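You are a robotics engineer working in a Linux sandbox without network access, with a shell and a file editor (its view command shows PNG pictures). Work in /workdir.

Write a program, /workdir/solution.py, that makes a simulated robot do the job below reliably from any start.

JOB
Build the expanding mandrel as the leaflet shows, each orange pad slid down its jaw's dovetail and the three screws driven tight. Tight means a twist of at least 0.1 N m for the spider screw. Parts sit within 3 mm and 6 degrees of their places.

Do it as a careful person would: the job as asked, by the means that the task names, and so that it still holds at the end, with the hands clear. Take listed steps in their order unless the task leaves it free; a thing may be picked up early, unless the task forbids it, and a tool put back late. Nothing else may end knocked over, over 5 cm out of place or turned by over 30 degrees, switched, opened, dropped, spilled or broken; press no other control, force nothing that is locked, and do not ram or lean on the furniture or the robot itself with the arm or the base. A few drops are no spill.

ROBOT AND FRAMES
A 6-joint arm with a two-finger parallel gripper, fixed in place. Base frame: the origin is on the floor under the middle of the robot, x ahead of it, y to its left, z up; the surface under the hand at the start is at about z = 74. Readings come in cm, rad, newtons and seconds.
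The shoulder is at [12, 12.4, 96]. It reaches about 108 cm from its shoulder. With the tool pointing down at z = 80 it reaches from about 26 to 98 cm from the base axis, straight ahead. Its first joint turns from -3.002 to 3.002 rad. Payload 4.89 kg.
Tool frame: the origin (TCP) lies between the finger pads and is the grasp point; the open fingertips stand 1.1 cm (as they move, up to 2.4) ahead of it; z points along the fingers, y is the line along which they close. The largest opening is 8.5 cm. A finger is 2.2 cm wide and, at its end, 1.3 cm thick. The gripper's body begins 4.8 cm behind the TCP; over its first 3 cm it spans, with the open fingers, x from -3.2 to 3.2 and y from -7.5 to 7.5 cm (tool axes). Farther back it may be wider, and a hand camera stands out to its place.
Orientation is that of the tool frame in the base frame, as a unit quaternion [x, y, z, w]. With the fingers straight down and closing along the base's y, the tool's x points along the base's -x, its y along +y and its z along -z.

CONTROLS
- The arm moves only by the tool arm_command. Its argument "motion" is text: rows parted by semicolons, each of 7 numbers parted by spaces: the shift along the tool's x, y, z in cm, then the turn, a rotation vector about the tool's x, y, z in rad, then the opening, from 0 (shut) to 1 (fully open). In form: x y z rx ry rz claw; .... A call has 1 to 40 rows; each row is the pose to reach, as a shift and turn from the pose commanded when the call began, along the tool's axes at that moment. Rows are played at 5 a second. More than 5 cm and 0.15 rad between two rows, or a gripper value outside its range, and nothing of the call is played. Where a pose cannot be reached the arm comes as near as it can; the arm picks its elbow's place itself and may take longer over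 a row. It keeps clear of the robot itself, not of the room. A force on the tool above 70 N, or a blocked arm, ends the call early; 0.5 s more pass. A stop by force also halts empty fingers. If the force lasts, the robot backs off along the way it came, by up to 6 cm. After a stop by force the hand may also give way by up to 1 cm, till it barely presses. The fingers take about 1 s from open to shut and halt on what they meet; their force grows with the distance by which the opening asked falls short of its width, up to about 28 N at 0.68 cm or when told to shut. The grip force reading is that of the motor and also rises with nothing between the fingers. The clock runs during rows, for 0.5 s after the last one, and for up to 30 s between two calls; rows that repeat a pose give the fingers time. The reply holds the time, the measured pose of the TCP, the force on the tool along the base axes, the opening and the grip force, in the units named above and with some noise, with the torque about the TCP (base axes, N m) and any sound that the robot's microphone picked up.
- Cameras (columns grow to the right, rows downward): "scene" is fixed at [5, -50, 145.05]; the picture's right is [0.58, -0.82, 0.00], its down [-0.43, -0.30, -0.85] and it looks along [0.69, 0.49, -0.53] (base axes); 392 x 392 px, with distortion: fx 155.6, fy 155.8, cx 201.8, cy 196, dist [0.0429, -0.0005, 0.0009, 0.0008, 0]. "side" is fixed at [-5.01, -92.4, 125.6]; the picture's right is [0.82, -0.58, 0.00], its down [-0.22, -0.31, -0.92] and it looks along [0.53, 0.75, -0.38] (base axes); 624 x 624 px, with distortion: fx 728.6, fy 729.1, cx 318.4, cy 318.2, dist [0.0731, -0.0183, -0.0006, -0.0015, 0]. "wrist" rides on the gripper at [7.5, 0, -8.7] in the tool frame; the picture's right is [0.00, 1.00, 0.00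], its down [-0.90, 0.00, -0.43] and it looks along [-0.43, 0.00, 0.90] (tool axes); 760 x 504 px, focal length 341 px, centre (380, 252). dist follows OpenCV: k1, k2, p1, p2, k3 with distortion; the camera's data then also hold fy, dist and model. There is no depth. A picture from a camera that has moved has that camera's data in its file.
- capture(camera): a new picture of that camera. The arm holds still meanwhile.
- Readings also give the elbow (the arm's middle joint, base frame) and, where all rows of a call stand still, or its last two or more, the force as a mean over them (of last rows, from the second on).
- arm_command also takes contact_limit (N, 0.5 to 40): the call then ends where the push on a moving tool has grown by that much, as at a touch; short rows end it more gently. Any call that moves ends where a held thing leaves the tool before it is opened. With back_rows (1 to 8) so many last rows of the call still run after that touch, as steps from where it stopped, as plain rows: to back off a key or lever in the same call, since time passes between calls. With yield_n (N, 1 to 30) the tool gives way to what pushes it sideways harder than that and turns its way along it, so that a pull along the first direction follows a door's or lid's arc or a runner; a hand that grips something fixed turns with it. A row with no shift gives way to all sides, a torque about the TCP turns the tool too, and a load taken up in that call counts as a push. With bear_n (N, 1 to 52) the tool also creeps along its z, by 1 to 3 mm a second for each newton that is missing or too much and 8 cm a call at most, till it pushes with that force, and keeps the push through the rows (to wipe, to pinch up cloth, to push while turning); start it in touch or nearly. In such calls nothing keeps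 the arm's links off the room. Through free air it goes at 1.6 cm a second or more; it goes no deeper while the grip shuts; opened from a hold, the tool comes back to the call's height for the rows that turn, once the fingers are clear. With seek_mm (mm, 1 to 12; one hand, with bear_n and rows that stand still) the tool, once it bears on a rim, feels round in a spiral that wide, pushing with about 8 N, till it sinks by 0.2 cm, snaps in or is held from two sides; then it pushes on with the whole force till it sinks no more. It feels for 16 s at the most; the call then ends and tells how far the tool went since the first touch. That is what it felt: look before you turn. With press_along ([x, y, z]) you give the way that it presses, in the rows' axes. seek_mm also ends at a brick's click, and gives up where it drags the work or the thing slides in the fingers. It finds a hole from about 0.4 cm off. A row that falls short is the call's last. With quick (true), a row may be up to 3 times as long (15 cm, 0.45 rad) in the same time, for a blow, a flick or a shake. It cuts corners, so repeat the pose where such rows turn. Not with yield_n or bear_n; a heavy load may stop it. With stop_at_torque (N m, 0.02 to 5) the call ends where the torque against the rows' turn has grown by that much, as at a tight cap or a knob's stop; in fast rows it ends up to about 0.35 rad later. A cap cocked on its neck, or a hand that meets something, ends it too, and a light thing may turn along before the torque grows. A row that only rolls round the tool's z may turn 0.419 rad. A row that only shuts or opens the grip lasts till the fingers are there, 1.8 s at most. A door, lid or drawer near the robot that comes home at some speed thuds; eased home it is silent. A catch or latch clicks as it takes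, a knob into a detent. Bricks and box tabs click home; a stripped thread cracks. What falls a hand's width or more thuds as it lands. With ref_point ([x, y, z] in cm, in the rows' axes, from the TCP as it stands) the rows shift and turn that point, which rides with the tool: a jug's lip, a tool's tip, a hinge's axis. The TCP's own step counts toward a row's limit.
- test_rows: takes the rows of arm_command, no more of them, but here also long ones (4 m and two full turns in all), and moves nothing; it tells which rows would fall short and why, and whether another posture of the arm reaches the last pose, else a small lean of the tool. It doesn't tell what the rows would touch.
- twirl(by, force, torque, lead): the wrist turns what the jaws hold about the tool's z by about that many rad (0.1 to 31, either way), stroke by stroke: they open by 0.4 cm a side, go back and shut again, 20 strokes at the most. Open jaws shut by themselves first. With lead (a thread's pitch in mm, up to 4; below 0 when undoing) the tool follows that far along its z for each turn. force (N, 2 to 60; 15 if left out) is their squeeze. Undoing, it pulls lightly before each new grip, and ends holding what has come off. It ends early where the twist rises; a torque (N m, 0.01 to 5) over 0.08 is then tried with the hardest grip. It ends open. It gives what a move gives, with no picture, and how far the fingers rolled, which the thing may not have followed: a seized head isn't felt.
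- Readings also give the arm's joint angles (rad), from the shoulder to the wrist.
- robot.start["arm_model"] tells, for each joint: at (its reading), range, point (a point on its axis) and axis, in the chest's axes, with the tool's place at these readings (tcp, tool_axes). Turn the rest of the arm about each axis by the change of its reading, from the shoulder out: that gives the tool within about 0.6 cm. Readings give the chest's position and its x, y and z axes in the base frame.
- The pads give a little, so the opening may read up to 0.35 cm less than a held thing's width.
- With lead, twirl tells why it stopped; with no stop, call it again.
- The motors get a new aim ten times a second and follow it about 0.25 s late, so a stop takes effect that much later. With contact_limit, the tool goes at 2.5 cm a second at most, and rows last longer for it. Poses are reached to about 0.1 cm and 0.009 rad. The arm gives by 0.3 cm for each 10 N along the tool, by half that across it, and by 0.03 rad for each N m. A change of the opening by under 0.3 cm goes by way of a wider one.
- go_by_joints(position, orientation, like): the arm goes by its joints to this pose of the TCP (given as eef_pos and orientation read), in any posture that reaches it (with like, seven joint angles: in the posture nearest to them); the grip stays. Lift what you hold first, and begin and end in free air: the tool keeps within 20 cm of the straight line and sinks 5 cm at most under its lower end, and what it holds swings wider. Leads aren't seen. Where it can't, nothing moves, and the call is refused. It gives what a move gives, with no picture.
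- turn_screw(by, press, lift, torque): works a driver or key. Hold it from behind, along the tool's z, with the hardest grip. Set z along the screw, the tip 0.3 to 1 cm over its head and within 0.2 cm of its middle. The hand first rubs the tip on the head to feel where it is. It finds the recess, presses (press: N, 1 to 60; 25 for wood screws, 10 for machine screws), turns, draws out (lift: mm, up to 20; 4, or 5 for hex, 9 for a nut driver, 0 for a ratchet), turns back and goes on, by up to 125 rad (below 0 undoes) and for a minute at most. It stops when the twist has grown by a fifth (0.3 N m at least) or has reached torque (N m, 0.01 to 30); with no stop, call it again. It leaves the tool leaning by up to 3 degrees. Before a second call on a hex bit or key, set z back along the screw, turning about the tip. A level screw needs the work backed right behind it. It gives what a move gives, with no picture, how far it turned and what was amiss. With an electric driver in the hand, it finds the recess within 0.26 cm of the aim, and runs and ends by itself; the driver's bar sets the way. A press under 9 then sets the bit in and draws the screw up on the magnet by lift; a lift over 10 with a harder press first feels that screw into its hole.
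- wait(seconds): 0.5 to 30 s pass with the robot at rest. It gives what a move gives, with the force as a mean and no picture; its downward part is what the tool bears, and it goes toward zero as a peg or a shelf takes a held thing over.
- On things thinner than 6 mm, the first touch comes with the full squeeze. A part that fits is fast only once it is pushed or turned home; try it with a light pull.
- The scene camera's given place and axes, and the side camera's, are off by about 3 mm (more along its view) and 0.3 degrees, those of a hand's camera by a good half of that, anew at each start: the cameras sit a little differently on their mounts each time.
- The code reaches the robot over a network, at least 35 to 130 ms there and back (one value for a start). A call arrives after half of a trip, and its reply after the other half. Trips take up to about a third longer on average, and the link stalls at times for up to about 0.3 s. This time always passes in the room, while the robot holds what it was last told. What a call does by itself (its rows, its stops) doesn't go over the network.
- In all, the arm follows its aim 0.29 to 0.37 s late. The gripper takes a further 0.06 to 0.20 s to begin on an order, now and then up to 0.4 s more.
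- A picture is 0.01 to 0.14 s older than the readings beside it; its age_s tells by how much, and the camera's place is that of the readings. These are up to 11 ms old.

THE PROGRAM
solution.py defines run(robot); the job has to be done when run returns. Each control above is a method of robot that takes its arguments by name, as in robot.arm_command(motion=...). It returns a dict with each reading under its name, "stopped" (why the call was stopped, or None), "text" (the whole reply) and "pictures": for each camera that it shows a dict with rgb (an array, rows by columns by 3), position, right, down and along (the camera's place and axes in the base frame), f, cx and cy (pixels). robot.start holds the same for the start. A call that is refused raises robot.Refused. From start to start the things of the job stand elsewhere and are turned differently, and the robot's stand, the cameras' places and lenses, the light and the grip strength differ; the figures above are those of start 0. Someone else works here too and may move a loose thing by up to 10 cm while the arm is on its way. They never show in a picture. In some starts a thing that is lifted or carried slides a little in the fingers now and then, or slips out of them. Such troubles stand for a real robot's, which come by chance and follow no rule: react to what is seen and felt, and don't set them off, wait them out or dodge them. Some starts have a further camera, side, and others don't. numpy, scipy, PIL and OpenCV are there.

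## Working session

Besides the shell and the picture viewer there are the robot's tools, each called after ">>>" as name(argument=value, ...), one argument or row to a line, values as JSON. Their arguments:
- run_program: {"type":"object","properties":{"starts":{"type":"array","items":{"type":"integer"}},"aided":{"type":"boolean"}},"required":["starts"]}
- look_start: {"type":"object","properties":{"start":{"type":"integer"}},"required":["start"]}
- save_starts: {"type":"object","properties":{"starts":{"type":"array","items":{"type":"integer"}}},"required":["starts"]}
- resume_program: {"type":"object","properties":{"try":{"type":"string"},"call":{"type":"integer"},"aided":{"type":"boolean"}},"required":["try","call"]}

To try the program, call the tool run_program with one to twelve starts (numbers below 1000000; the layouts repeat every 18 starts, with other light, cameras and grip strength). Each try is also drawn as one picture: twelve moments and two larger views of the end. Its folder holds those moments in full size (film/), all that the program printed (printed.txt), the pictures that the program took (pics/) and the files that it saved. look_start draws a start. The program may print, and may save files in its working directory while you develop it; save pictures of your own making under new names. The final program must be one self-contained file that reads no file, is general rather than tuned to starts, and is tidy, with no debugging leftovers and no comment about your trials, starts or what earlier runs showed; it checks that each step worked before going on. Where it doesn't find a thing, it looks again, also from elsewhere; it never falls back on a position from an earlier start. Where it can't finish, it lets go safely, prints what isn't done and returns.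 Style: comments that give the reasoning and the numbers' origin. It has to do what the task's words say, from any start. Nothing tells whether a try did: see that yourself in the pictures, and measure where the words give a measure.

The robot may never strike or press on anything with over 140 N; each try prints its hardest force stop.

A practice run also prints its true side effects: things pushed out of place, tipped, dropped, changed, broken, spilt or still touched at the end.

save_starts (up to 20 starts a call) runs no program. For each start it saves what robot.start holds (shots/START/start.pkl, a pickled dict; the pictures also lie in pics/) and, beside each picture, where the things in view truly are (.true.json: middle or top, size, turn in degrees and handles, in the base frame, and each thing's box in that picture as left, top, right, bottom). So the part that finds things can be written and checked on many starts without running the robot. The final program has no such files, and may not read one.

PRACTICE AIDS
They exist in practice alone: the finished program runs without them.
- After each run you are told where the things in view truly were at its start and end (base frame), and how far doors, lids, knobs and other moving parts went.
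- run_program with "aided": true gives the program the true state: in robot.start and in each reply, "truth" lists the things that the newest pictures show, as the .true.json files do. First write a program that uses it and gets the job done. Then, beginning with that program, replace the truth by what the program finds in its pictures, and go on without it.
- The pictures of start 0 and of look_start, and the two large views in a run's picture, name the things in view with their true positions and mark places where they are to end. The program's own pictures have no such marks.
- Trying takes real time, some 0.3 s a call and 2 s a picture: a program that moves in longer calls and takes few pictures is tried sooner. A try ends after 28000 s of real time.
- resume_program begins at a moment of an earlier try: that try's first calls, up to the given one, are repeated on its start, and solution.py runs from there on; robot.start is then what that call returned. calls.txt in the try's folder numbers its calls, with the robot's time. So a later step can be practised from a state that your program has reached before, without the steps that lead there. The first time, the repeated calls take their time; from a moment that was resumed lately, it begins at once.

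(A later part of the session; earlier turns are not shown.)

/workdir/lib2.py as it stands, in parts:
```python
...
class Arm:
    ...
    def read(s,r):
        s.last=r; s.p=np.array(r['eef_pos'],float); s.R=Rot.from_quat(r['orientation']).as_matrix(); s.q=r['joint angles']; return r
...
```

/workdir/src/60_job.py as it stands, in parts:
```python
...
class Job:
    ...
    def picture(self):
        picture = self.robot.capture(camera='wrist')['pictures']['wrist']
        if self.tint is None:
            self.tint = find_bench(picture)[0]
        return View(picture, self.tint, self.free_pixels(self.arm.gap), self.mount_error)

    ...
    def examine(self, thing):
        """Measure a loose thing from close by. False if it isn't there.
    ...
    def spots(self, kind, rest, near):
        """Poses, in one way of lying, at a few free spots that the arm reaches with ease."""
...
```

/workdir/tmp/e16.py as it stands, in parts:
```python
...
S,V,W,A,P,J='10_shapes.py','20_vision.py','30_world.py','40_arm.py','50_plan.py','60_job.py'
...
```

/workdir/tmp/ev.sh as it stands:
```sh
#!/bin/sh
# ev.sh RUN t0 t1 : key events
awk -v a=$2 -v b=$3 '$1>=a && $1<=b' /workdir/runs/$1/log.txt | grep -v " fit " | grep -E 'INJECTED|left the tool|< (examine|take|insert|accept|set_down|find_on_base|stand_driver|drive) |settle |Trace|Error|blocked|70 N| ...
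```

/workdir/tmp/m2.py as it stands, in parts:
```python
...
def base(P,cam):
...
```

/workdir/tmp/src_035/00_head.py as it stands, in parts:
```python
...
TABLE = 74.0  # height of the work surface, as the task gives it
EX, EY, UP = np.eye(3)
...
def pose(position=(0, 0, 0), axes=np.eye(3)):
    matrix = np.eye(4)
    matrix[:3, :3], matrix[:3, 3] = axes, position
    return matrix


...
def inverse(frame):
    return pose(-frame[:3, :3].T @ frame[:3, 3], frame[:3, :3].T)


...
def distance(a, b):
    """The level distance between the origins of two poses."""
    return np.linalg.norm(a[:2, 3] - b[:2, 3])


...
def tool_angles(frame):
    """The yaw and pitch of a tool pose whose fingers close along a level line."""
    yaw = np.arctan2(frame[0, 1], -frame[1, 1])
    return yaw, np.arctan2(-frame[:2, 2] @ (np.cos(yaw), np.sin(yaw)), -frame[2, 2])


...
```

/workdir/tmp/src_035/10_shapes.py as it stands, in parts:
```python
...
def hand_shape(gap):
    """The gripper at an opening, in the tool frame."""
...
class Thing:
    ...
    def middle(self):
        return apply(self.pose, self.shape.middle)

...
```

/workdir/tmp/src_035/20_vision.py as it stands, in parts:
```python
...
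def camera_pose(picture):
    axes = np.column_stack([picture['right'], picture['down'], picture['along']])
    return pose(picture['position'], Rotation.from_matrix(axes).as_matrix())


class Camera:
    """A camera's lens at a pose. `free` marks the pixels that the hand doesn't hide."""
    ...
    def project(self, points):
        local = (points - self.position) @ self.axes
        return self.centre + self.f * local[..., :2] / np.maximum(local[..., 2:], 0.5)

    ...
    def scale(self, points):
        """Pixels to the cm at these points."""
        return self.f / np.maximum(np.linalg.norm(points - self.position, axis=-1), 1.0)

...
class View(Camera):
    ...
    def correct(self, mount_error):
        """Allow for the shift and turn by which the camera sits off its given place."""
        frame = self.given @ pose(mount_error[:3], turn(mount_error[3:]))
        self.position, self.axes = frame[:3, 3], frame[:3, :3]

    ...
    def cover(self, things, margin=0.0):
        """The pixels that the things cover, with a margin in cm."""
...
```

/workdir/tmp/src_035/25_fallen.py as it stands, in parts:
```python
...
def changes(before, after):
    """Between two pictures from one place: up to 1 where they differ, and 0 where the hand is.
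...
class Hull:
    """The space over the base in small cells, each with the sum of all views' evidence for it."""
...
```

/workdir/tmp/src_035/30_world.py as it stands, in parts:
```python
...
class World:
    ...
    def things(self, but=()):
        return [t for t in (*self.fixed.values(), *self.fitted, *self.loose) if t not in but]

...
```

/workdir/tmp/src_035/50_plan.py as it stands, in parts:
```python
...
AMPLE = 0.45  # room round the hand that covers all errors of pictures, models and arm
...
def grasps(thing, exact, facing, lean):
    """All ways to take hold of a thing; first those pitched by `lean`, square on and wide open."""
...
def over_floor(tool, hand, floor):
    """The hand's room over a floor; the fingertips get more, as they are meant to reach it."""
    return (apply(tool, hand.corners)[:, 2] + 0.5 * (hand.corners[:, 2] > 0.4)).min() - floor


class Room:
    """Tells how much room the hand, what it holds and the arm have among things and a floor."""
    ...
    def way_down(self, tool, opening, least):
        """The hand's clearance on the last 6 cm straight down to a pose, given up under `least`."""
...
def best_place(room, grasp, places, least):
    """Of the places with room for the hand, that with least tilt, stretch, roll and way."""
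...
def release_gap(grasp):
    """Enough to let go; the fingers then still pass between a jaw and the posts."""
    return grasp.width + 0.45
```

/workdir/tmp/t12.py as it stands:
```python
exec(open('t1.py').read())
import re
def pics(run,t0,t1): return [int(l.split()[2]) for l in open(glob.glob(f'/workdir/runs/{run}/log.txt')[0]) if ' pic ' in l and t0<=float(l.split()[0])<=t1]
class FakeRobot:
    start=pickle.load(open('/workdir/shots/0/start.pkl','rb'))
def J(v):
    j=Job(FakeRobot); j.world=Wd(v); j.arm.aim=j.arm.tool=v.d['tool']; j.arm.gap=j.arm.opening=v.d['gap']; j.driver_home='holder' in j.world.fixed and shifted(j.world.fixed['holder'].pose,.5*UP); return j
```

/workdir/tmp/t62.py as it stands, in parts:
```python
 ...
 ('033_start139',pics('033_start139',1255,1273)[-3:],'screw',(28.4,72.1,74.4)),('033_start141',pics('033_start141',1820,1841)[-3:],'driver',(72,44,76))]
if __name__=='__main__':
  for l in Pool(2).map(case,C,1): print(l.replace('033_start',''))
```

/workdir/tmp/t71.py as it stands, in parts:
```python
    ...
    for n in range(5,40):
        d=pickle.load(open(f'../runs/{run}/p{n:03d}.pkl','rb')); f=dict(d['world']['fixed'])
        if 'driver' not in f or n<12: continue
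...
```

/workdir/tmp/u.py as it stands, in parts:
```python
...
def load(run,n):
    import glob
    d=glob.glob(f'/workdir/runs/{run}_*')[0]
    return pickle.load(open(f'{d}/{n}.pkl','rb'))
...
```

>>> run_program(
  starts=[219,221,223,224,225,227,230,232,234],
  aided=true,
)

```text
start 219: the program ran to its end; ended at 2448 s after 1170 calls; force stops 0; side effects: mandrel jaw4 on the floor; picture: runs/035_start219/film.png
truly, at the start (base frame, cm): mandrel jaw middle [87.4, 2.3, 76.1], turned 161.0 degrees; orange rubber pad middle [60.8, 41.0, 75.7], turned -12.0 degrees; mandrel jaw middle [70.8, 12.3, 76.1], turned -171.0 degrees; orange rubber pad middle [40.8, 38.5, 75.7], turned 172.0 degrees; mandrel jaw middle [72.5, 27.2, 76.1], turned -176.0 degrees; orange rubber pad middle [47.2, 31.3, 75.7], turned -156.0 degrees; mandrel jaw middle [62.9, 11.7, 76.1], turned 123.0 degrees; orange rubber pad middle [49.5, 38.9, 75.7], turned -42.0 degrees; mandrel jaw middle [56.9, 14.9, 76.1], turned 109.0 degrees; orange rubber pad middle [45.4, 52.6, 75.7], turned 14.0 degrees; mandrel jaw middle [83.3, 12.1, 76.1], turned -40.0 degrees; orange rubber pad middle [55.3, 41.4, 75.7], turned -169.0 degrees; green return spring middle [56.5, 66.0, 74.9], turned 146.0 degrees; white spreader cone middle [59.4, 52.8, 76.0], turned -44.0 degrees; blue retaining spider middle [33.4, 58.3, 74.9], turned 172.0 degrees; spider screw middle [49.9, 26.0, 74.9], turned 52.0 degrees
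truly, at the end (base frame, cm): mandrel jaw middle [62.1, 34.9, 78.7], turned 75.0 degrees; orange rubber pad middle [60.8, 41.0, 75.7], turned -12.0 degrees; mandrel jaw middle [58.8, 22.6, 78.7], turned -105.0 degrees; orange rubber pad middle [40.8, 38.5, 75.7], turned 172.0 degrees; mandrel jaw middle [54.3, 27.1, 78.7], turned -165.0 degrees; orange rubber pad middle [47.2, 31.3, 75.7], turned -156.0 degrees; mandrel jaw middle [55.8, 33.3, 78.7], turned 135.0 degrees; orange rubber pad middle [49.5, 38.9, 75.7], turned -42.0 degrees; mandrel jaw middle [-14.4, -40.9, 2.4], turned 146.0 degrees; orange rubber pad middle [45.4, 52.6, 75.7], turned 14.0 degrees; mandrel jaw middle [65.0, 24.2, 78.7], turned -45.0 degrees; orange rubber pad middle [55.3, 41.4, 75.7], turned -169.0 degrees; green return spring middle [60.4, 28.7, 77.5], turned 102.0 degrees; white spreader cone middle [59.4, 52.8, 76.0], turned -44.0 degrees; blue retaining spider middle [33.4, 58.3, 74.9], turned 172.0 degrees; spider screw middle [50.2, 26.9, 74.4], turned -175.0 degrees
Stopped: a jaw is not to be found
Not done: 1 jaw(s) not fitted, 6 pad(s) not fitted, 1 cone(s) not fitted, 1 spider(s) not fitted, 3 screw(s) not fitted, 3 screw(s) not tight

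start 221: the program ran to its end; ended at 1465 s after 609 calls; force stops 0; side effects: none; picture: runs/035_start221/film.png
truly, at the start (base frame, cm): mandrel jaw middle [93.7, 18.6, 76.1], turned 109.0 degrees; orange rubber pad middle [31.8, 47.6, 75.7], turned -177.0 degrees; mandrel jaw middle [74.1, 31.7, 76.1], turned -157.0 degrees; orange rubber pad middle [45.6, 42.1, 75.7], turned 28.0 degrees; mandrel jaw middle [64.2, 13.5, 76.1], turned -43.0 degrees; orange rubber pad middle [25.7, 63.5, 75.7], turned -74.0 degrees; mandrel jaw middle [94.3, 6.9, 76.1], turned -158.0 degrees; orange rubber pad middle [60.2, 20.9, 75.7], turned 23.0 degrees; mandrel jaw middle [80.3, -2.3, 76.1], turned 108.0 degrees; orange rubber pad middle [46.7, 35.1, 75.7], turned -78.0 degrees; mandrel jaw middle [83.8, 14.7, 76.1], turned -26.0 degrees; orange rubber pad middle [55.2, 69.1, 75.7], turned -41.0 degrees; green return spring middle [70.8, 16.6, 74.9], turned -142.0 degrees; white spreader cone middle [56.3, 55.3, 76.0], turned -23.0 degrees; blue retaining spider middle [41.4, 75.2, 74.9], turned 95.0 degrees
truly, at the end (base frame, cm): mandrel jaw middle [55.8, 38.3, 78.7], turned 135.0 degrees; orange rubber pad middle [62.7, 42.4, 79.1], turned 75.0 degrees; mandrel jaw middle [65.0, 29.1, 78.7], turned -45.0 degrees; orange rubber pad middle [54.0, 40.1, 79.1], turned 135.0 degrees; mandrel jaw middle [58.7, 27.5, 78.7], turned -105.0 degrees; orange rubber pad middle [58.0, 25.0, 79.1], turned -106.0 degrees; mandrel jaw middle [66.6, 35.4, 78.7], turned 15.0 degrees; orange rubber pad middle [69.0, 36.0, 79.1], turned 15.0 degrees; mandrel jaw middle [62.1, 40.0, 78.7], turned 75.0 degrees; orange rubber pad middle [51.6, 31.4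, 79.1], turned -166.0 degrees; mandrel jaw middle [54.1, 32.1, 78.7], turned -165.0 degrees; orange rubber pad middle [66.8, 27.3, 79.1], turned -45.0 degrees; green return spring middle [60.4, 33.8, 77.5], turned -130.0 degrees; white spreader cone middle [60.4, 33.7, 80.4], turned -38.0 degrees; blue retaining spider middle [62.2, 33.3, 83.4], turned 75.0 degrees; spider screw middle [67.2, 31.9, 82.6], turned -163.0 degrees
truly, parts that move: way bar (green end pushed in: it drives in; red: o slides from -5 (shut) to 5 (open) mm: 5 at the start, 5 to 5 on the way, 5 at the end; electric cross screwdriver shaft turns from 0 (shut) to 360 (open) degrees: 0 at the start, 0 to 0 on the way, 0 at the end
The mandrel is built, its screws tight.

start 223: the program ran to its end; ended at 1778 s after 758 calls; force stops 0; side effects: none; picture: runs/035_start223/film.png
truly, at the start (base frame, cm): mandrel jaw middle [99.2, 3.1, 76.1], turned -99.0 degrees; orange rubber pad middle [67.4, 5.7, 75.7], turned -25.0 degrees; mandrel jaw middle [100.4, -5.5, 76.1], turned -26.0 degrees; orange rubber pad middle [54.0, 25.9, 75.7], turned -71.0 degrees; mandrel jaw middle [82.3, -5.9, 76.1], turned 72.0 degrees; orange rubber pad middle [52.5, 33.2, 75.7], turned 53.0 degrees; mandrel jaw middle [95.9, 22.8, 76.1], turned -75.0 degrees; orange rubber pad middle [53.7, 20.3, 75.7], turned 1.0 degrees; mandrel jaw middle [84.9, 20.9, 76.1], turned 180.0 degrees; orange rubber pad middle [34.9, 43.7, 75.7], turned -27.0 degrees; mandrel jaw middle [76.7, 2.7, 76.1], turned 115.0 degrees; orange rubber pad middle [55.1, 47.9, 75.7], turned -9.0 degrees; green return spring middle [44.9, 34.1, 74.9], turned -28.0 degrees; white spreader cone middle [72.7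, 44.2, 76.0], turned 1.0 degrees; blue retaining spider middle [43.9, 56.5, 74.9], turned -98.0 degrees; spider screw middle [76.2, 28.2, 74.4], turned -74.0 degrees
truly, at the end (base frame, cm): mandrel jaw middle [75.0, 14.1, 78.7], turned -45.0 degrees; orange rubber pad middle [79.0, 21.0, 79.1], turned 15.0 degrees; mandrel jaw middle [76.7, 20.4, 78.7], turned 15.0 degrees; orange rubber pad middle [61.8, 16.5, 79.1], turned -165.0 degrees; mandrel jaw middle [72.1, 24.9, 78.7], turned 75.0 degrees; orange rubber pad middle [64.0, 25.1, 79.1], turned 135.0 degrees; mandrel jaw middle [68.7, 12.4, 78.7], turned -105.0 degrees; orange rubber pad middle [72.6, 27.2, 79.1], turned 75.0 degrees; mandrel jaw middle [64.2, 17.1, 78.7], turned -165.0 degrees; orange rubber pad middle [68.1, 10.1, 79.1], turned -105.0 degrees; mandrel jaw middle [65.9, 23.3, 78.7], turned 135.0 degrees; orange rubber pad middle [76.7, 12.3, 79.1], turned -45.0 degrees; green return spring middle [70.3, 18.8, 77.5], turned -38.0 degrees; white spreader cone middle [70.4, 18.8, 80.4], turned -11.0 degrees; blue retaining spider middle [70.0, 20.4, 83.4], turned -165.0 degrees; spider screw middle [77.2, 16.9, 82.6], turned -137.0 degrees
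The mandrel is built, its screws tight.

start 224: the program ran to its end; ended at 1320 s after 505 calls; force stops 0; side effects: none; picture: runs/035_start224/film.png
truly, at the start (base frame, cm): mandrel jaw middle [74.6, 4.2, 76.1], turned -82.0 degrees; orange rubber pad middle [55.1, 18.0, 75.7], turned -104.0 degrees; mandrel jaw middle [81.9, 0.1, 76.1], turned 32.0 degrees; orange rubber pad middle [36.8, 50.0, 75.7], turned 25.0 degrees; mandrel jaw middle [92.8, 11.2, 76.1], turned -130.0 degrees; orange rubber pad middle [45.1, 36.3, 75.7], turned -107.0 degrees; mandrel jaw middle [73.9, 26.8, 76.1], turned 146.0 degrees; orange rubber pad middle [35.8, 36.7, 75.7], turned -19.0 degrees; mandrel jaw middle [68.0, 13.9, 76.1], turned 14.0 degrees; orange rubber pad middle [44.7, 45.1, 75.7], turned 42.0 degrees; mandrel jaw middle [61.3, 12.9, 76.1], turned -75.0 degrees; orange rubber pad middle [33.8, 60.8, 75.7], turned 6.0 degrees; green return spring middle [74.4, 15.3, 74.9], turned -16.0 degrees; white spreader cone middle [56.5, 48.3, 76.0], turned -35.0 degrees; blue retaining spider middle [51.7, 65.7, 74.9], turned -96.0 degrees; spider screw middle [65.3, 42.8, 74.9], turned -99.0 degrees
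truly, at the end (base frame, cm): mandrel jaw middle [58.8, 22.6, 78.7], turned -105.0 degrees; orange rubber pad middle [55.1, 18.0, 75.7], turned -104.0 degrees; mandrel jaw middle [72.2, 39.1, 76.3], turned -152.0 degrees; orange rubber pad middle [36.8, 50.0, 75.7], turned 25.0 degrees; mandrel jaw middle [54.2, 27.0, 78.7], turned -165.0 degrees; orange rubber pad middle [45.1, 36.3, 75.7], turned -107.0 degrees; mandrel jaw middle [55.9, 33.3, 78.7], turned 135.0 degrees; orange rubber pad middle [35.8, 36.7, 75.7], turned -19.0 degrees; mandrel jaw middle [65.0, 24.1, 78.7], turned -45.0 degrees; orange rubber pad middle [44.7, 45.1, 75.7], turned 42.0 degrees; mandrel jaw middle [66.6, 30.3, 78.7], turned 15.0 degrees; orange rubber pad middle [33.8, 60.8, 75.7], turned 6.0 degrees; green return spring middle [60.5, 28.8, 77.5], turned 4.0 degrees; white spreader cone middle [56.5, 48.3, 76.0], turned -35.0 degrees; blue retaining spider middle [51.7, 65.7, 74.9], turned -96.0 degrees; spider screw middle [65.3, 42.8, 74.9], turned -99.0 degrees
Stopped: a jaw is not to be found
Not done: 1 jaw(s) not fitted, 6 pad(s) not fitted, 1 cone(s) not fitted, 1 spider(s) not fitted, 3 screw(s) not fitted, 3 screw(s) not tight

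start 225: the program ran to its end; ended at 2067 s after 891 calls; force stops 0; side effects: none; picture: runs/035_start225/film.png
truly, at the start (base frame, cm): mandrel jaw middle [90.2, 9.0, 76.1], turned -31.0 degrees; orange rubber pad middle [50.7, 25.6, 75.7], turned -99.0 degrees; mandrel jaw middle [79.4, 2.0, 76.1], turned -9.0 degrees; orange rubber pad middle [29.6, 51.5, 75.7], turned -1.0 degrees; mandrel jaw middle [86.5, -2.0, 76.1], turned 178.0 degrees; orange rubber pad middle [33.2, 43.9, 75.7], turned -59.0 degrees; mandrel jaw middle [77.6, 21.8, 76.1], turned 66.0 degrees; orange rubber pad middle [52.3, 36.4, 75.7], turned -147.0 degrees; mandrel jaw middle [81.7, 14.1, 76.1], turned -58.0 degrees; orange rubber pad middle [41.8, 39.6, 75.7], turned 1.0 degrees; mandrel jaw middle [100.3, 3.9, 76.1], turned 77.0 degrees; orange rubber pad middle [41.9, 33.7, 75.7], turned -75.0 degrees; green return spring middle [67.7, 12.7, 74.9], turned -139.0 degrees; white spreader cone middle [64.5, 51.6, 76.0], turned 90.0 degrees; blue retaining spider middle [46.8, 54.8, 74.9], turned 86.0 degrees; spider screw middle [60.0, 40.0, 74.9], turned 100.0 degrees
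truly, at the end (base frame, cm): mandrel jaw middle [63.8, 17.5, 78.7], turned -104.0 degrees; orange rubber pad middle [56.8, 21.3, 79.1], turned -165.0 degrees; mandrel jaw middle [71.7, 25.3, 78.7], turned 15.0 degrees; orange rubber pad middle [63.2, 15.1, 79.1], turned -104.0 degrees; mandrel jaw middle [59.2, 22.0, 78.7], turned -165.0 degrees; orange rubber pad middle [74.0, 25.9, 79.1], turned 15.0 degrees; mandrel jaw middle [67.1, 29.9, 78.7], turned 75.0 degrees; orange rubber pad middle [59.3, 30.0, 79.1], turned 135.0 degrees; mandrel jaw middle [70.0, 19.1, 78.7], turned -45.0 degrees; orange rubber pad middle [67.8, 32.3, 79.1], turned 75.0 degrees; mandrel jaw middle [61.0, 28.2, 78.7], turned 135.0 degrees; orange rubber pad middle [71.8, 17.4, 79.1], turned -45.0 degrees; green return spring middle [65.5, 23.6, 77.5], turned -141.0 degrees; white spreader cone middle [65.5, 23.7, 80.4], turned 74.0 degrees; blue retaining spider middle [67.2, 23.2, 83.4], turned 75.0 degrees; spider screw middle [63.6, 30.5, 82.6], turned 34.0 degrees
The mandrel is built, its screws tight.

start 227: the program ran to its end; ended at 2601 s after 1120 calls; force stops 0; side effects: none; picture: runs/035_start227/film.png
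truly, at the start (base frame, cm): mandrel jaw middle [85.6, 15.4, 76.1], turned 0.0 degrees; orange rubber pad middle [51.4, 35.7, 75.7], turned -176.0 degrees; mandrel jaw middle [75.5, 15.5, 76.1], turned 154.0 degrees; orange rubber pad middle [59.7, 48.9, 75.7], turned 58.0 degrees; mandrel jaw middle [93.6, 11.5, 76.1], turned -95.0 degrees; orange rubber pad middle [47.4, 41.9, 75.7], turned 36.0 degrees; mandrel jaw middle [83.5, 22.2, 76.1], turned 123.0 degrees; orange rubber pad middle [48.6, 53.4, 75.7], turned -107.0 degrees; mandrel jaw middle [80.8, 32.1, 76.1], turned 121.0 degrees; orange rubber pad middle [33.8, 48.6, 75.7], turned 68.0 degrees; mandrel jaw middle [81.9, 8.5, 76.1], turned -53.0 degrees; orange rubber pad middle [39.0, 42.9, 75.7], turned -122.0 degrees; green return spring middle [50.5, 63.1, 74.9], turned -128.0 degrees; white spreader cone middle [65.9, 64.6, 76.0], turned 20.0 degrees; blue retaining spider middle [39.0, 66.9, 74.9], turned -72.0 degrees; spider screw middle [66.9, 22.3, 74.9], turned 116.0 degrees
truly, at the end (base frame, cm): mandrel jaw middle [71.7, 35.4, 78.7], turned 15.0 degrees; orange rubber pad middle [56.7, 31.3, 79.1], turned -165.0 degrees; mandrel jaw middle [59.2, 32.0, 78.7], turned -165.0 degrees; orange rubber pad middle [67.6, 42.3, 79.1], turned 75.0 degrees; mandrel jaw middle [63.7, 27.5, 78.7], turned -105.0 degrees; orange rubber pad middle [59.0, 40.0, 79.1], turned 135.0 degrees; mandrel jaw middle [60.8, 38.2, 78.7], turned 135.0 degrees; orange rubber pad middle [63.0, 25.1, 79.1], turned -105.0 degrees; mandrel jaw middle [67.0, 39.9, 78.7], turned 75.0 degrees; orange rubber pad middle [74.1, 36.0, 79.1], turned 15.0 degrees; mandrel jaw middle [69.9, 29.2, 78.7], turned -45.0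 degrees; orange rubber pad middle [71.6, 27.3, 79.1], turned -45.0 degrees; green return spring middle [65.4, 33.7, 77.5], turned -171.0 degrees; white spreader cone middle [65.4, 33.7, 80.4], turned 3.0 degrees; blue retaining spider middle [65.0, 35.4, 83.4], turned -166.0 degrees; spider screw middle [65.9, 21.9, 74.4], turned 116.0 degrees
 FULLY_OPEN)) > 1.2 and self.go(tool):
                                                                              ~~~~~~~^^^^^^
  File "solution.py", line 1567, in go
    self.arm.travel(corners)
    ~~~~~~~~~~~~~~~^^^^^^^^^
  File "solution.py", line 1188, in travel
    if not self.play(poses[:count]):
           ~~~~~~~~~^^^^^^^^^^^^^^^
  File "solution.py", line 2268, in _p
    if self.reply['t'] - self.robot.start['t'] > _LIMIT: raise RuntimeError('dev time limit')
                                                         ^^^^^^^^^^^^^^^^^^^^^^^^^^^^^^^^^^^^
RuntimeError: dev time limit

start 230: the program ran to its end; ended at 1613 s after 672 calls; force stops 1, the hardest at 70 N; side effects: none; picture: runs/035_start230/film.png
truly, at the start (base frame, cm): mandrel jaw middle [47.0, 72.2, 76.1], turned -115.0 degrees; orange rubber pad middle [11.1, 70.0, 75.7], turned 132.0 degrees; mandrel jaw middle [48.7, 94.0, 76.1], turned -98.0 degrees; orange rubber pad middle [2.4, 69.2, 75.7], turned -101.0 degrees; mandrel jaw middle [43.9, 77.8, 76.1], turned 17.0 degrees; orange rubber pad middle [-2.6, 63.9, 75.7], turned -66.0 degrees; mandrel jaw middle [18.4, 78.1, 76.1], turned -128.0 degrees; orange rubber pad middle [-11.4, 68.6, 75.7], turned -11.0 degrees; mandrel jaw middle [54.9, 68.2, 76.1], turned -71.0 degrees; orange rubber pad middle [15.2, 66.3, 75.7], turned 62.0 degrees; mandrel jaw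 middle [61.5, 59.9, 76.1], turned 168.0 degrees; orange rubber pad middle [-6.3, 73.3, 75.7], turned -91.0 degrees; green return spring middle [18.2, 57.1, 74.9], turned -52.0 degrees; white spreader cone middle [12.8, 85.6, 76.0], turned -19.0 degrees; blue retaining spider middle [-11.7, 93.0, 74.9], turned -29.0 degrees; spider screw middle [-4.3, 83.1, 74.9], turned -132.0 degrees
truly, at the end (base frame, cm): mandrel jaw middle [32.7, 64.5, 78.7], turned -60.0 degrees; orange rubber pad middle [25.0, 77.8, 79.1], turned 120.0 degrees; mandrel jaw middle [32.7, 75.5, 78.7], turned 60.0 degrees; orange rubber pad middle [34.0, 77.6, 79.1], turned 60.0 degrees; mandrel jaw middle [36.0, 70.0, 78.7], turned 0.0 degrees; orange rubber pad middle [25.2, 62.3, 79.1], turned -120.0 degrees; mandrel jaw middle [23.0, 70.0, 78.7], turned 180.0 degrees; orange rubber pad middle [38.5, 70.0, 79.1], turned 0.0 degrees; mandrel jaw middle [26.3, 64.5, 78.7], turned -120.0 degrees; orange rubber pad middle [20.5, 70.0, 79.1], turned 180.0 degrees; mandrel jaw middle [26.3, 75.6, 78.7], turned 120.0 degrees; orange rubber pad middle [34.0, 62.4, 79.1], turned -60.0 degrees; green return spring middle [29.5, 69.9, 77.5], turned -51.0 degrees; white spreader cone middle [29.5, 70.1, 80.4], turned -49.0 degrees; blue retaining spider middle [28.0, 71.0, 83.4], turned -120.0 degrees; spider screw middle [23.4, 73.6, 82.6], turned 149.0 degrees
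The mandrel is built, its screws tight.

start 232: the program ran to its end; ended at 875 s after 356 calls; force stops 0; side effects: mandrel jaw2 on the floor; picture: runs/035_start232/film.png
truly, at the start (base frame, cm): mandrel jaw middle [80.1, 12.7, 76.1], turned 30.0 degrees; orange rubber pad middle [68.9, 31.6, 75.7], turned 103.0 degrees; mandrel jaw middle [78.2, -2.4, 76.1], turned 111.0 degrees; orange rubber pad middle [56.2, 34.0, 75.7], turned 44.0 degrees; mandrel jaw middle [101.6, -1.6, 76.1], turned -107.0 degrees; orange rubber pad middle [39.2, 29.9, 75.7], turned -27.0 degrees; mandrel jaw middle [82.7, -14.9, 76.1], turned -123.0 degrees; orange rubber pad middle [62.3, 27.5, 75.7], turned 120.0 degrees; mandrel jaw middle [66.1, -0.9, 76.1], turned 96.0 degrees; orange rubber pad middle [55.4, 44.3, 75.7], turned 77.0 degrees; mandrel jaw middle [88.4, -1.1, 76.1], turned 79.0 degrees; orange rubber pad middle [52.9, 9.8, 75.7], turned -176.0 degrees; green return spring middle [47.8, 25.8, 74.9], turned -135.0 degrees; white spreader cone middle [67.9, 42.9, 76.0], turned -171.0 degrees; blue retaining spider middle [41.8, 48.2, 74.9], turned 180.0 degrees; spider screw middle [61.8, 2.7, 74.9], turned 34.0 degrees
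truly, at the end (base frame, cm): mandrel jaw middle [71.6, 15.3, 78.7], turned 15.0 degrees; orange rubber pad middle [68.9, 31.6, 75.7], turned 103.0 degrees; mandrel jaw middle [70.0, 9.1, 78.7], turned -45.0 degrees; orange rubber pad middle [56.2, 34.0, 75.7], turned 44.0 degrees; mandrel jaw middle [61.2, 108.0, 1.2], turned -107.0 degrees; orange rubber pad middle [39.2, 29.9, 75.7], turned -27.0 degrees; mandrel jaw middle [63.8, 7.5, 78.7], turned -105.0 degrees; orange rubber pad middle [62.3, 27.5, 75.7], turned 120.0 degrees; mandrel jaw middle [60.8, 18.2, 78.7], turned 135.0 degrees; orange rubber pad middle [55.4, 44.3, 75.7], turned 77.0 degrees; mandrel jaw middle [67.1, 19.9, 78.7], turned 75.0 degrees; orange rubber pad middle [52.9, 9.8, 75.7], turned -176.0 degrees; green return spring middle [65.3, 13.8, 77.5], turned -145.0 degrees; white spreader cone middle [67.9, 42.9, 76.0], turned -171.0 degrees; blue retaining spider middle [41.8, 48.2, 74.9], turned 180.0 degrees; spider screw middle [61.8, 2.7, 74.9], turned 34.0 degrees
Stopped: a jaw is not to be found
Not done: 1 jaw(s) not fitted, 6 pad(s) not fitted, 1 cone(s) not fitted, 1 spider(s) not fitted, 3 screw(s) not fitted, 3 screw(s) not tight

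start 234: the program ran to its end; ended at 1501 s after 632 calls; force stops 0; side effects: none; picture: runs/035_start234/film.png
truly, at the start (base frame, cm): mandrel jaw middle [62.1, -6.8, 76.1], turned 103.0 degrees; orange rubber pad middle [40.0, 8.4, 75.7], turned 31.0 degrees; mandrel jaw middle [40.7, -27.0, 76.1], turned 172.0 degrees; orange rubber pad middle [55.1, -2.5, 75.7], turned 75.0 degrees; mandrel jaw middle [50.9, -51.8, 76.1], turned -58.0 degrees; orange rubber pad middle [39.7, 26.4, 75.7], turned 118.0 degrees; mandrel jaw middle [38.5, -6.4, 76.1], turned 158.0 degrees; orange rubber pad middle [50.5, 3.5, 75.7], turned -75.0 degrees; mandrel jaw middle [58.8, -41.4, 76.1], turned 122.0 degrees; orange rubber pad middle [46.7, 9.6, 75.7], turned -1.0 degrees; mandrel jaw middle [49.0, -42.9, 76.1], turned 83.0 degrees; orange rubber pad middle [56.7, 10.5, 75.7], turned -132.0 degrees; green return spring middle [46.7, -1.3, 74.9], turned 112.0 degrees; white spreader cone middle [68.8, 1.8, 76.0], turned 140.0 degrees; blue retaining spider middle [53.9, 24.3, 74.9], turned 46.0 degrees; spider screw middle [41.1, 1.1, 74.9], turned -79.0 degrees
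truly, at the end (base frame, cm): mandrel jaw middle [48.9, -8.9, 78.7], turned 90.0 degrees; orange rubber pad middle [41.2, -19.9, 79.1], turned -150.0 degrees; mandrel jaw middle [43.3, -18.6, 78.7], turned -150.0 degrees; orange rubber pad middle [56.5, -10.9, 79.1], turned 30.0 degrees; mandrel jaw middle [48.9, -21.8, 78.7], turned -91.0 degrees; orange rubber pad middle [41.3, -10.8, 79.1], turned 150.0 degrees; mandrel jaw middle [43.3, -12.1, 78.7], turned 150.0 degrees; orange rubber pad middle [48.9, -6.3, 79.1], turned 90.0 degrees; mandrel jaw middle [54.4, -12.2, 78.7], turned 30.0 degrees; orange rubber pad middle [56.5, -19.7, 79.1], turned -30.0 degrees; mandrel jaw middle [54.4, -18.5, 78.7], turned -30.0 degrees; orange rubber pad middle [48.8, -24.4, 79.1], turned -90.0 degrees; green return spring middle [48.8, -15.2, 77.5], turned 86.0 degrees; white spreader cone middle [48.8, -15.4, 80.4], turned 109.0 degrees; blue retaining spider middle [49.8, -16.8, 83.4], turned 30.0 degrees; spider screw middle [52.4, -9.3, 82.6], turned -150.0 degrees
The mandrel is built, its screws tight.
```

```bash
cd /workdir; cat > tmp/ev2.sh <<'EOF'
#!/bin/sh
/workdir/tmp/ev.sh $1 $2 $3 130 | grep -v -E 'accept.*True$|plan <.*Plan|examine.*True' | sed -E 's/\[ ?([-0-9]+)\.[0-9]* +([-0-9]+)\.[0-9]* +([-0-9]+)\.[0-9]* *\]/[\1 \2 \3]/g; s/Plan\(//g; s/ open[0-9.]+//g; s/ y[-0-9.]+//g; s/ [0-9.]+s$//; s/goal.*//' | awk '{k=$0; sub(/^ *[0-9]+/,"",k); if(k!=p) printf "%s;", $0; p=k}' | cut -c1-${4:-3000}; echo
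EOF
chmod +x tmp/ev2.sh; for s in 232 219; do echo == $s; tmp/ev2.sh 035_start$s 100 2500 3800; done
```

```text
== 232
 118 insert [65 13 77] = -0.43; 140 take jaw pitch0.0) = True; 167 insert [71 15 76] = 0.15; 188 take jaw pitch0.0) = True; 205 insert [60 18 76] = 0.02; 224 take jaw pitch0.0) = True; 248 insert [70 9 76] = 0.02; 276 take jaw pitch0.0) = True; 293 insert [67 19 76] = 0.02; 313 take jaw pitch0.0) = True; 336 insert [63 7 76] = 0.02; 358 take jaw pitch0.9) = True; 371 stop [57 14 87] INJECTED left the tool jaw; 400 find_on_base = None;

== 219
 127 insert [60 28 77] = -0.42; 159 take jaw pitch0.0) = True; 170 stop [56 30 88] INJECTED left the tool jaw; 210 find_on_base = None; 238 take jaw pitch0.0) = True; 282 insert [55 33 76] = None; 297 set_down = <jaw [33 45 74] r0>; 315 take jaw pitch0.0) = True; 359 insert [55 33 76] = None; 377 set_down = <jaw [50 64 74] r0>; 410 take jaw pitch0.0) = True; 432 insert [58 22 76] = -0.00; 464 take jaw pitch0.0) = True; 474 stop [64 22 87] INJECTED left the tool jaw; 522 find_on_base = <jaw [65 22 77] r0>; 552 take jaw pitch0.0) = True; 568 set_down = <jaw [71 10 74] r0>; 584 take jaw pitch0.0) = True; 600 insert [64 24 76] = -0.02; 621 take jaw pitch0.0) = True; 664 insert [55 33 76] = None; 680 set_down = <jaw [33 45 74] r0>; 698 take jaw pitch0.0) = True; 706 stop [55 30 87] INJECTED left the tool jaw; 756 find_on_base = None; 794 take jaw pitch0.0) = True; 839 insert [55 33 76] = None; 857 set_down = <jaw [71 10 74] r0>; 870 take jaw pitch0.0) = True; 915 insert [55 33 76] = None; 932 set_down = <jaw [71 10 74] r0>; 946 take jaw pitch0.0) = True; 990 insert [55 33 76] = None; 1009 set_down = <jaw [71 10 74] r0>; 1022 take jaw pitch0.0) = True; 1065 insert [55 33 76] = None; 1083 set_down = <jaw [71 10 74] r0>;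 1100 take jaw pitch0.0) = True; 1144 insert [55 33 76] = None; 1162 set_down = <jaw [71 10 74] r0>; 1178 take jaw pitch0.0) = True; 1223 insert [55 33 76] = None; 1240 set_down = <jaw [71 10 74] r0>; 1253 take jaw pitch0.0) = True; 1298 insert [55 33 76] = None; 1316 set_down = <jaw [71 10 74] r0>; 1330 take jaw pitch0.0) = True; 1375 insert [55 33 76] = None; 1393 set_down = <jaw [71 10 74] r0>; 1411 take jaw pitch0.0) = True; 1454 insert [55 33 76] = None; 1471 set_down = <jaw [71 10 74] r0>; 1486 take jaw pitch0.0) = True; 1532 insert [55 33 76] = None; 1549 set_down = <jaw [71 10 74] r0>; 1562 take jaw pitch0.0) = True; 1610 insert [55 33 76] = None; 1628 set_down = <jaw [71 10 74] r0>; 1641 take jaw pitch0.0) = True; 1646 stop [68 16 92] ; 1697 find_on_base = <jaw [53 25 78] r2>; 1726 take jaw pitch0.8) = True; 1729 stop [49 24 85] ; 1771 find_on_base = <jaw [53 28 78] r2>; 1803 take jaw pitch0.9) = True; 1826 set_down = <jaw [77 1 74] r0>; 1844 take jaw pitch0.0) = True; 1864 insert [54 27 76] = -0.00; 1893 take jaw pitch0.0) = True; 1913 insert [55 33 76] = 0.03; 1934 take jaw pitch0.0) = True; 1957 insert [62 34 76] = 0.12;
```

```bash
cd /workdir; awk '$1>=358 && $1<=402' runs/035_start232/log.txt | sed -E 's/ +/ /g' | cut -c1-150 | head -14; echo; awk '$1>=168 && $1<=283' runs/035_start219/log.txt | grep -v -E ' fit |see ' | sed -E 's/ +/ /g; s/stopped in row.*//' | cut -c1-110 | head -36
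```

```text
 358 < take Plan(jaw cost1.8 open3.7 pitch0.9) = True
 371 stop [57.54 14.47 87.24] goal [57.58 14.59 87.29] [0.6, -0.3, -0.4] gap 3.64 ['heard: thud']
 371 stop [57.54 14.47 87.24] INJECTED left the tool jaw
 373 stop [57.48 14.53 90.19] goal [57.58 14.59 90.29] [-0.1, 0.3, -0.2] gap 3.64 ['heard: thud, thud']
 373 > recover
 375 < recover = None
 375 > try_part jaw
 375 > clear_base jaw
 375 > find_on_base jaw
 379 pic 33 [65.92 12.97 89.17] [2.17 0. ]
 382 pic 34 [69.31 14.7 90.78] [-2.88 0.35]
 387 pic 35 [62.54 16.45 90.72] [-0.78 0.34]
 394 pic 36 [68.22 10.74 90.7 ] [2.36 0.35]
 398 pic 37 [66.42 17.54 90.65] [-1.83 0.35]

 170 stop [56.3 30.05 88.98] INJECTED left the tool jaw
 171 > recover
 173 < recover = None
 173 > try_part jaw
 173 > clear_base jaw
 173 > find_on_base jaw
 177 pic 19 [ 58.77 33.01 109.24] [1.94 0.01]
 181 pic 20 [ 59.02 28.22 100. ] [-2.76 -0. ]
 185 pic 21 [ 62.47 24.4 109.21] [-1.19 0. ]
 187 pic 22 [61.38 27.22 99.98] [-1.19 0. ]
 195 pic 23 [60.4 27.95 89.3 ] [1.62 0. ]
 201 pic 24 [72.4 25.47 89.36] [1.62 0. ]
 205 pic 25 [73.26 26.51 89.38] [-3.1 0. ]
 210 pic 26 [72.56 27.43 89.33] [-1.53 -0. ]
 210 < find_on_base = None
 210 < clear_base = None
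 210 < try_part = None
 210 > try_part jaw
 224 pic 27 [56.5 16.07 88.48] [-1.53 -0. ]
 224 < examine <jaw [56.93 14.94 74. ] y108.9 r0 s15> = True
 224 plan <jaw [56.93 14.94 74. ] y108.9 r0 s15> Plan(jaw cost0.0 open3.7 pitch0.0) 0.1s
 228 pic 28 [56.96 14.89 82.44] [-1.25 -0. ]
 228 < is_in_place <jaw [56.93 14.94 74. ] y108.9 r0 s15> = True
 238 < take Plan(jaw cost0.0 open3.7 pitch0.0) = True
 249 stop [55.87 33.23 85.07] goal [55.96 33.2 83.31] [-0.8, 0.1, 0.7] gap 2.41 
 250 stop [55.88 33.22 85.07] goal [55.96 33.2 81.54] [0.6, 0.6, 0.5] gap 2.41 
 254 stop [55.83 33.23 85.07] goal [55.88 33.29 81.54] [0.5, 0.1, 0.1] gap 2.41 
 258 stop [55.96 33.03 85.08] goal [56.05 33.12 81.54] [0.0, -0.1, -0.1] gap 2.41 
 262 stop [55.85 32.95 85.08] goal [55.89 33.13 81.54] [0.5, 0.0, -0.1] gap 2.41 
 266 stop [56.05 33.16 85.09] goal [56.03 33.27 81.54] [0.3, 1.3, -0.4] gap 2.41 
 269 stop [55.8 33.3 85.06] goal [55.79 33.37 81.54] [0.9, -0.5, -0.9] gap 2.41 
 274 stop [56.04 33.05 85.06] goal [56.13 33.03 81.54] [0.2, -0.3, 1.0] gap 2.41 
 278 stop [55.76 33.04 85.09] goal [55.82 33.06 81.54] [0.0, 0.0, 0.0] gap 2.41 
 281 stop [56.02 33.34 85.05] goal [56.1 33.34 85.09] [-0.9, 0.3, 0.4] gap 2.41 
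 282 stop [56.02 33.33 85.05] goal [56.1 33.34 81.54] [0.6, 0.0, 0.5] gap 2.41 
 282 < insert [55.87 33.29 76.6 ] = None
```

```bash
cd /workdir/tmp; grep -E ' pic 1[0-8] | pic [5-9] ' ../runs/035_start219/log.txt | sed -E 's/ +/ /g' | tr '\n' ';'; cat > t72.py <<'EOF'
exec(open('t12.py').read())
def pairs_of(run,ns):
    allp={n:pickle.load(open(f'../runs/{run}/p{n:03d}.pkl','rb'))['tool'] for n in range(1,max(ns)+1)}
    return [(min((m for m in allp if m<min(ns)),key=lambda m:np.abs(allp[m]-allp[n]).sum()+1e-4*m),n) for n in ns]
def setup(run,ns):
    pairs=pairs_of(run,ns); A=[P(run,p) for p,q in pairs]; B=[P(run,q) for p,q in pairs]; j=J(B[0]); w=j.world
    for a in A: a.correct(B[0].d['error'])
    E=[changes(a,b)*~b.cover(w.fitted[len(a.d['world']['fitted']):],.3) for a,b in zip(A,B)]
    return pairs,A,B,E,j
if __name__=='__main__':
    run=sys.argv[1]; pairs,A,B,E,j=setup(run,list(map(int,sys.argv[2:]))); w=j.world; base=w.fixed['base']; print(pairs,base.middle)
    ims=[]
    for b,e in zip(B,E):
        px=b.project(base.middle-3*UP); r=19*b.scale(base.middle); M=np.float32([[150/r,0,150-px[0]*150/r],[0,150/r,150-px[1]*150/r]])
        ims.append(np.vstack([cv2.warpAffine(im,M,(300,300)) for im in (b.picture['rgb'],np.uint8(np.dstack([e*160+90]*3)))]))
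    cv2.imwrite('a.png',np.hstack(ims)[...,::-1])
    h=Hull('jaw',list(zip(B,E)),base,[base]+w.fitted); print(h.peak,h.is_empty,[(t['centre'],t['tilt']) for t in B[0].d['truth'] if np.linalg.norm(t['centre']-base.middle)<16])
EOF
python3 t72.py 035_start219 19 20 21 22 23
```

```text
 22 pic 5 [ 73.59 17.12 117.99] [ 1.95 -0.11]; 26 pic 6 [ 58.6 33.24 108.99] [ 1.95 -0. ]; 30 pic 7 [59.11 28. 99.93] [-2.76 0. ]; 34 pic 8 [ 62.47 24.35 109. ] [-1.19 0. ]; 36 pic 9 [61.39 27.36 99.87] [-1.2 0. ]; 46 pic 10 [81.14 18.26 97.27] [-2.24 0.35]; 50 pic 11 [75.68 32.89 93.53] [2.48 0.7 ]; 74 pic 12 [47.5 67.96 97.15] [2.47 0. ]; 77 pic 13 [56.93 65.82 86.49] [2.47 0. ]; 81 pic 14 [56.21 66.11 81.61] [ 2.36 -0. ]; 135 pic 15 [60.52 27.87 89.2 ] [1.62 0. ]; 138 pic 16 [71.9 26.42 88.69] [1.62 0. ]; 142 pic 17 [71.27 27.17 92.42] [-3.1 -0.01]; 147 pic 18 [72.57 27.02 82.21] [-3.07 -0. ];[(6, 19), (7, 20), (8, 21), (9, 22), (15, 23)] [60.416 28.748 79.35 ]
[70.872 28.216 76.246] False [([60.8, 41.0, 75.7], 0), ([54.5, 31.8, 78.4], 84), ([47.2, 31.3, 75.7], 0), ([49.5, 38.9, 75.7], 0), ([56.9, 14.9, 76.1], 0), ([55.3, 41.4, 75.7], 0), ([60.4, 28.7, 77.5], 0), ([49.9, 26.0, 74.9], 0)]
```

View /workdir/tmp/a.png

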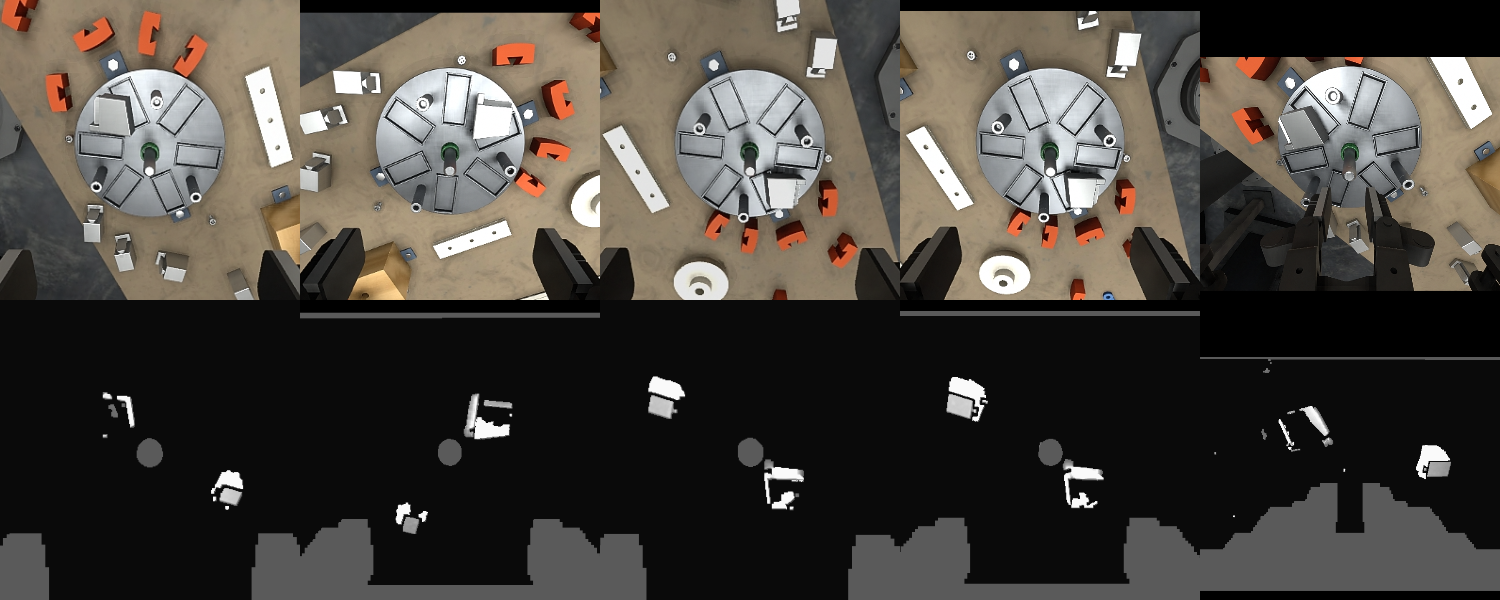

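```bash
cd /workdir/tmp; ./ev2.sh 035_start224 380 1400 1200; ./ev2.sh 035_start227 1700 2000 900; cat > t73.py <<'EOF'
exec(open('t12.py').read())
def near_pics(run,X,t0,t1,k):
    o=[]
    for n in pics(run,t0,t1):
        d=pickle.load(open(f'../runs/{run}/p{n:03d}.pkl','rb')); pic=dict(d['picture'],rgb=np.zeros((504,760,3))); c=Camera(pic,camera_pose(pic)); px=c.project(X)
        if 60<px[0]<700 and 40<px[1]<290: o.append((-c.scale(X),n))
    return [n for _,n in sorted(o)[:k]]
def crop(v,X,half,im=None,S=250):
    px=v.project(X); r=half*v.scale(X); k=S/2/r
    return cv2.warpAffine(v.picture['rgb'] if im is None else im,np.float32([[k,0,S/2-px[0]*k],[0,k,S/2-px[1]*k]]),(S,S))
if __name__=='__main__':
    rows=[]
    for run,X,t0,t1,h in (('035_start224',(72.2,39.1,76.3),500,1400,7),('035_start227',(65.9,21.9,74.4),1800,2200,5)):
        X=np.array(X); ns=near_pics(run,X,t0,t1,5); print(ns); rows.append(np.hstack([crop(P(run,n),X,h) for n in ns]))
    cv2.imwrite('a.png',np.vstack(rows)[...,::-1])
EOF
python3 t73.py
```

```text
 400 insert [66 30 76] = 0.03; 424 take jaw pitch0.0) = True; 439 insert [58 22 76] = 0.00; 454 take jaw pitch0.0) = False; 466 take jaw pitch0.0) = True; 483 insert [54 27 76] = -0.00; 493 examine <jaw [81 0 74] r0> = False; 507 take jaw pitch0.0) = True; 518 stop [64 34 86] INJECTED left the tool jaw; 561 find_on_base = None; 765 settle False <jaw [71 41 75] r1> tilt 90 [72 39 75] 12s [([72.2, 39.1, 76.3], 90, -152.0)]; 765 examine <jaw [71 41 75] r1> = False; 859 settle False <jaw [66 47 75] r2> tilt 90 [68 46 75] 1s []; 859 examine <jaw [66 47 75] r2> = False;

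 1704 insert [72 31 82] = 0.07; 1725 settle True <screw [66 22 74] r1> tilt 80 [65 21 74] 5s [([65.9, 21.9, 74.4], 77, 116.0)]; 1725 plan <screw [66 22 74] r1> None; 1745 settle True <screw [66 22 74] r1> tilt 80 [65 21 74] 5s [([65.9, 21.9, 74.4], 77, 116.0)]; 1745 plan <screw [66 22 74] r1> None; 1789 settle True <screw [66 22 74] r1> tilt 80 [65 21 74] 5s [([65.9, 21.9, 74.4], 77, 116.0)]; 1789 plan <screw [66 22 74] r1> None; 1833 settle True <screw [66 22 74] r1> tilt 80 [65 21 74] 4s [([65.9, 21.9, 74.4], 77, 116.0)]; 1833 plan <screw [66 22 74] r1> None; 1877 settle True <screw [66 22 74] r1> tilt 80 [65 21 74] 5s [([65.9, 21.9, 74.4], 77, 116.0)]; 1877 plan <screw [66 22 74] r1> None;

[107, 92, 97, 90, 112]
[147, 142, 144, 145, 143]
```

View /workdir/tmp/a.png

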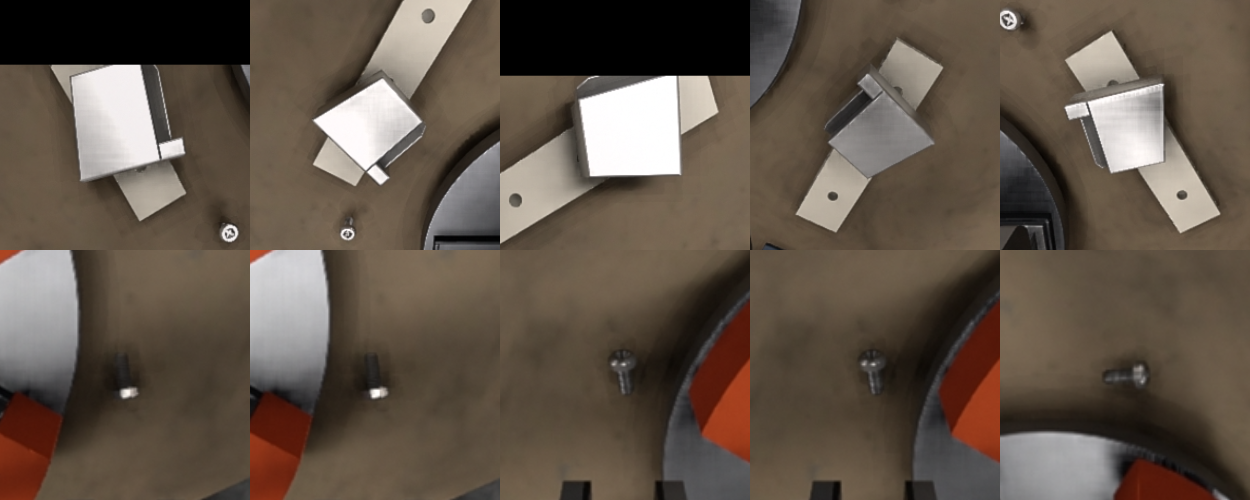

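```bash
cd /workdir/tmp; cat > t74.py <<'EOF'
exec(open('t12.py').read())
from collections import Counter
for run,t0,t1,X in [('035_start227',1800,1834,(65.9,21.9)),('033_start139',1255,1273,(28.4,72.1))]:
    n=pics(run,t0,t1)[-1]; v=P(run,n); j=J(v); w=j.world
    s=[t for t in w.loose if t.kind=='screw' and np.linalg.norm(t.middle[:2]-X)<4][0]
    print(run,s.middle,distance(pose(s.middle),w.fixed['base'].pose),s.pose[:3,2])
    others=Room(j.arm,w.things([s])); itself=Room(j.arm,[s]); R=[]
    for g in grasps(s,False,0,0):
        r=others.way_down(g.tool,g.opening,-.3)
        if r>-.3: R.append((round(r,2),round(itself.way_down(g.tool,g.opening,0),2),g.width,round(g.opening,1),round(tool_angles(g.tool)[1],1),g))
    R.sort(key=lambda r:-r[0]); print(len(R),[tuple(map(float,r[:5])) for r in R[:5]])
    for r in [r for r in R if r[1]>=.1][:2]:
        for rest in (0,1):
            sp=j.spots('screw',rest,s.middle); tool=sp[0]@inverse(r[5].held.pose)
            print(tuple(map(float,r[:5])),rest,len(sp),best_place(others,r[5],sp,AMPLE) is not None,'%.3f %.2f floor %.2f'%(tool[2,1],tool[2,2],over_floor(tool,hand_shape(round(release_gap(r[5]),1)),TABLE)))
EOF
python3 t74.py
```

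```text
035_start227 [65.875 21.887 74.432] 11.801216726812202 [-0.866 -0.468  0.175]
340 [(0.76, 0.76, 1.8, 5.1, -1.0), (0.74, 0.81, 1.8, 5.1, -0.9), (0.7, 0.7, 1.8, 4.4, -1.0), (0.63, 0.72, 1.8, 4.4, -0.9), (0.6, 0.86, 1.8, 4.1, 0.0)]
(0.76, 0.76, 1.8, 5.1, -1.0) 0 36 False -1.000 -0.00 floor -6.60
(0.76, 0.76, 1.8, 5.1, -1.0) 1 36 False -0.175 -0.49 floor 0.28
(0.74, 0.81, 1.8, 5.1, -0.9) 0 36 False -1.000 -0.00 floor -6.60
(0.74, 0.81, 1.8, 5.1, -0.9) 1 36 False -0.175 -0.61 floor 0.28
033_start139 [28.264 72.03  74.432] 10.808319447683386 [-0.84   0.514  0.175]
86 [(0.04, 1.0, 1.8, 5.1, 0.0), (0.04, 1.0, 1.8, 5.1, 0.0), (0.04, 0.91, 1.8, 4.4, 0.0), (0.04, 0.91, 1.8, 4.4, 0.0), (-0.0, 0.55, 1.8, 3.1, -0.3)]
(0.04, 1.0, 1.8, 5.1, 0.0) 0 36 False -1.000 -0.00 floor -6.60
(0.04, 1.0, 1.8, 5.1, 0.0) 1 40 False -0.175 -0.98 floor 0.39
(0.04, 1.0, 1.8, 5.1, 0.0) 0 36 False 1.000 -0.00 floor -6.60
(0.04, 1.0, 1.8, 5.1, 0.0) 1 40 False 0.175 -0.98 floor 0.39
```

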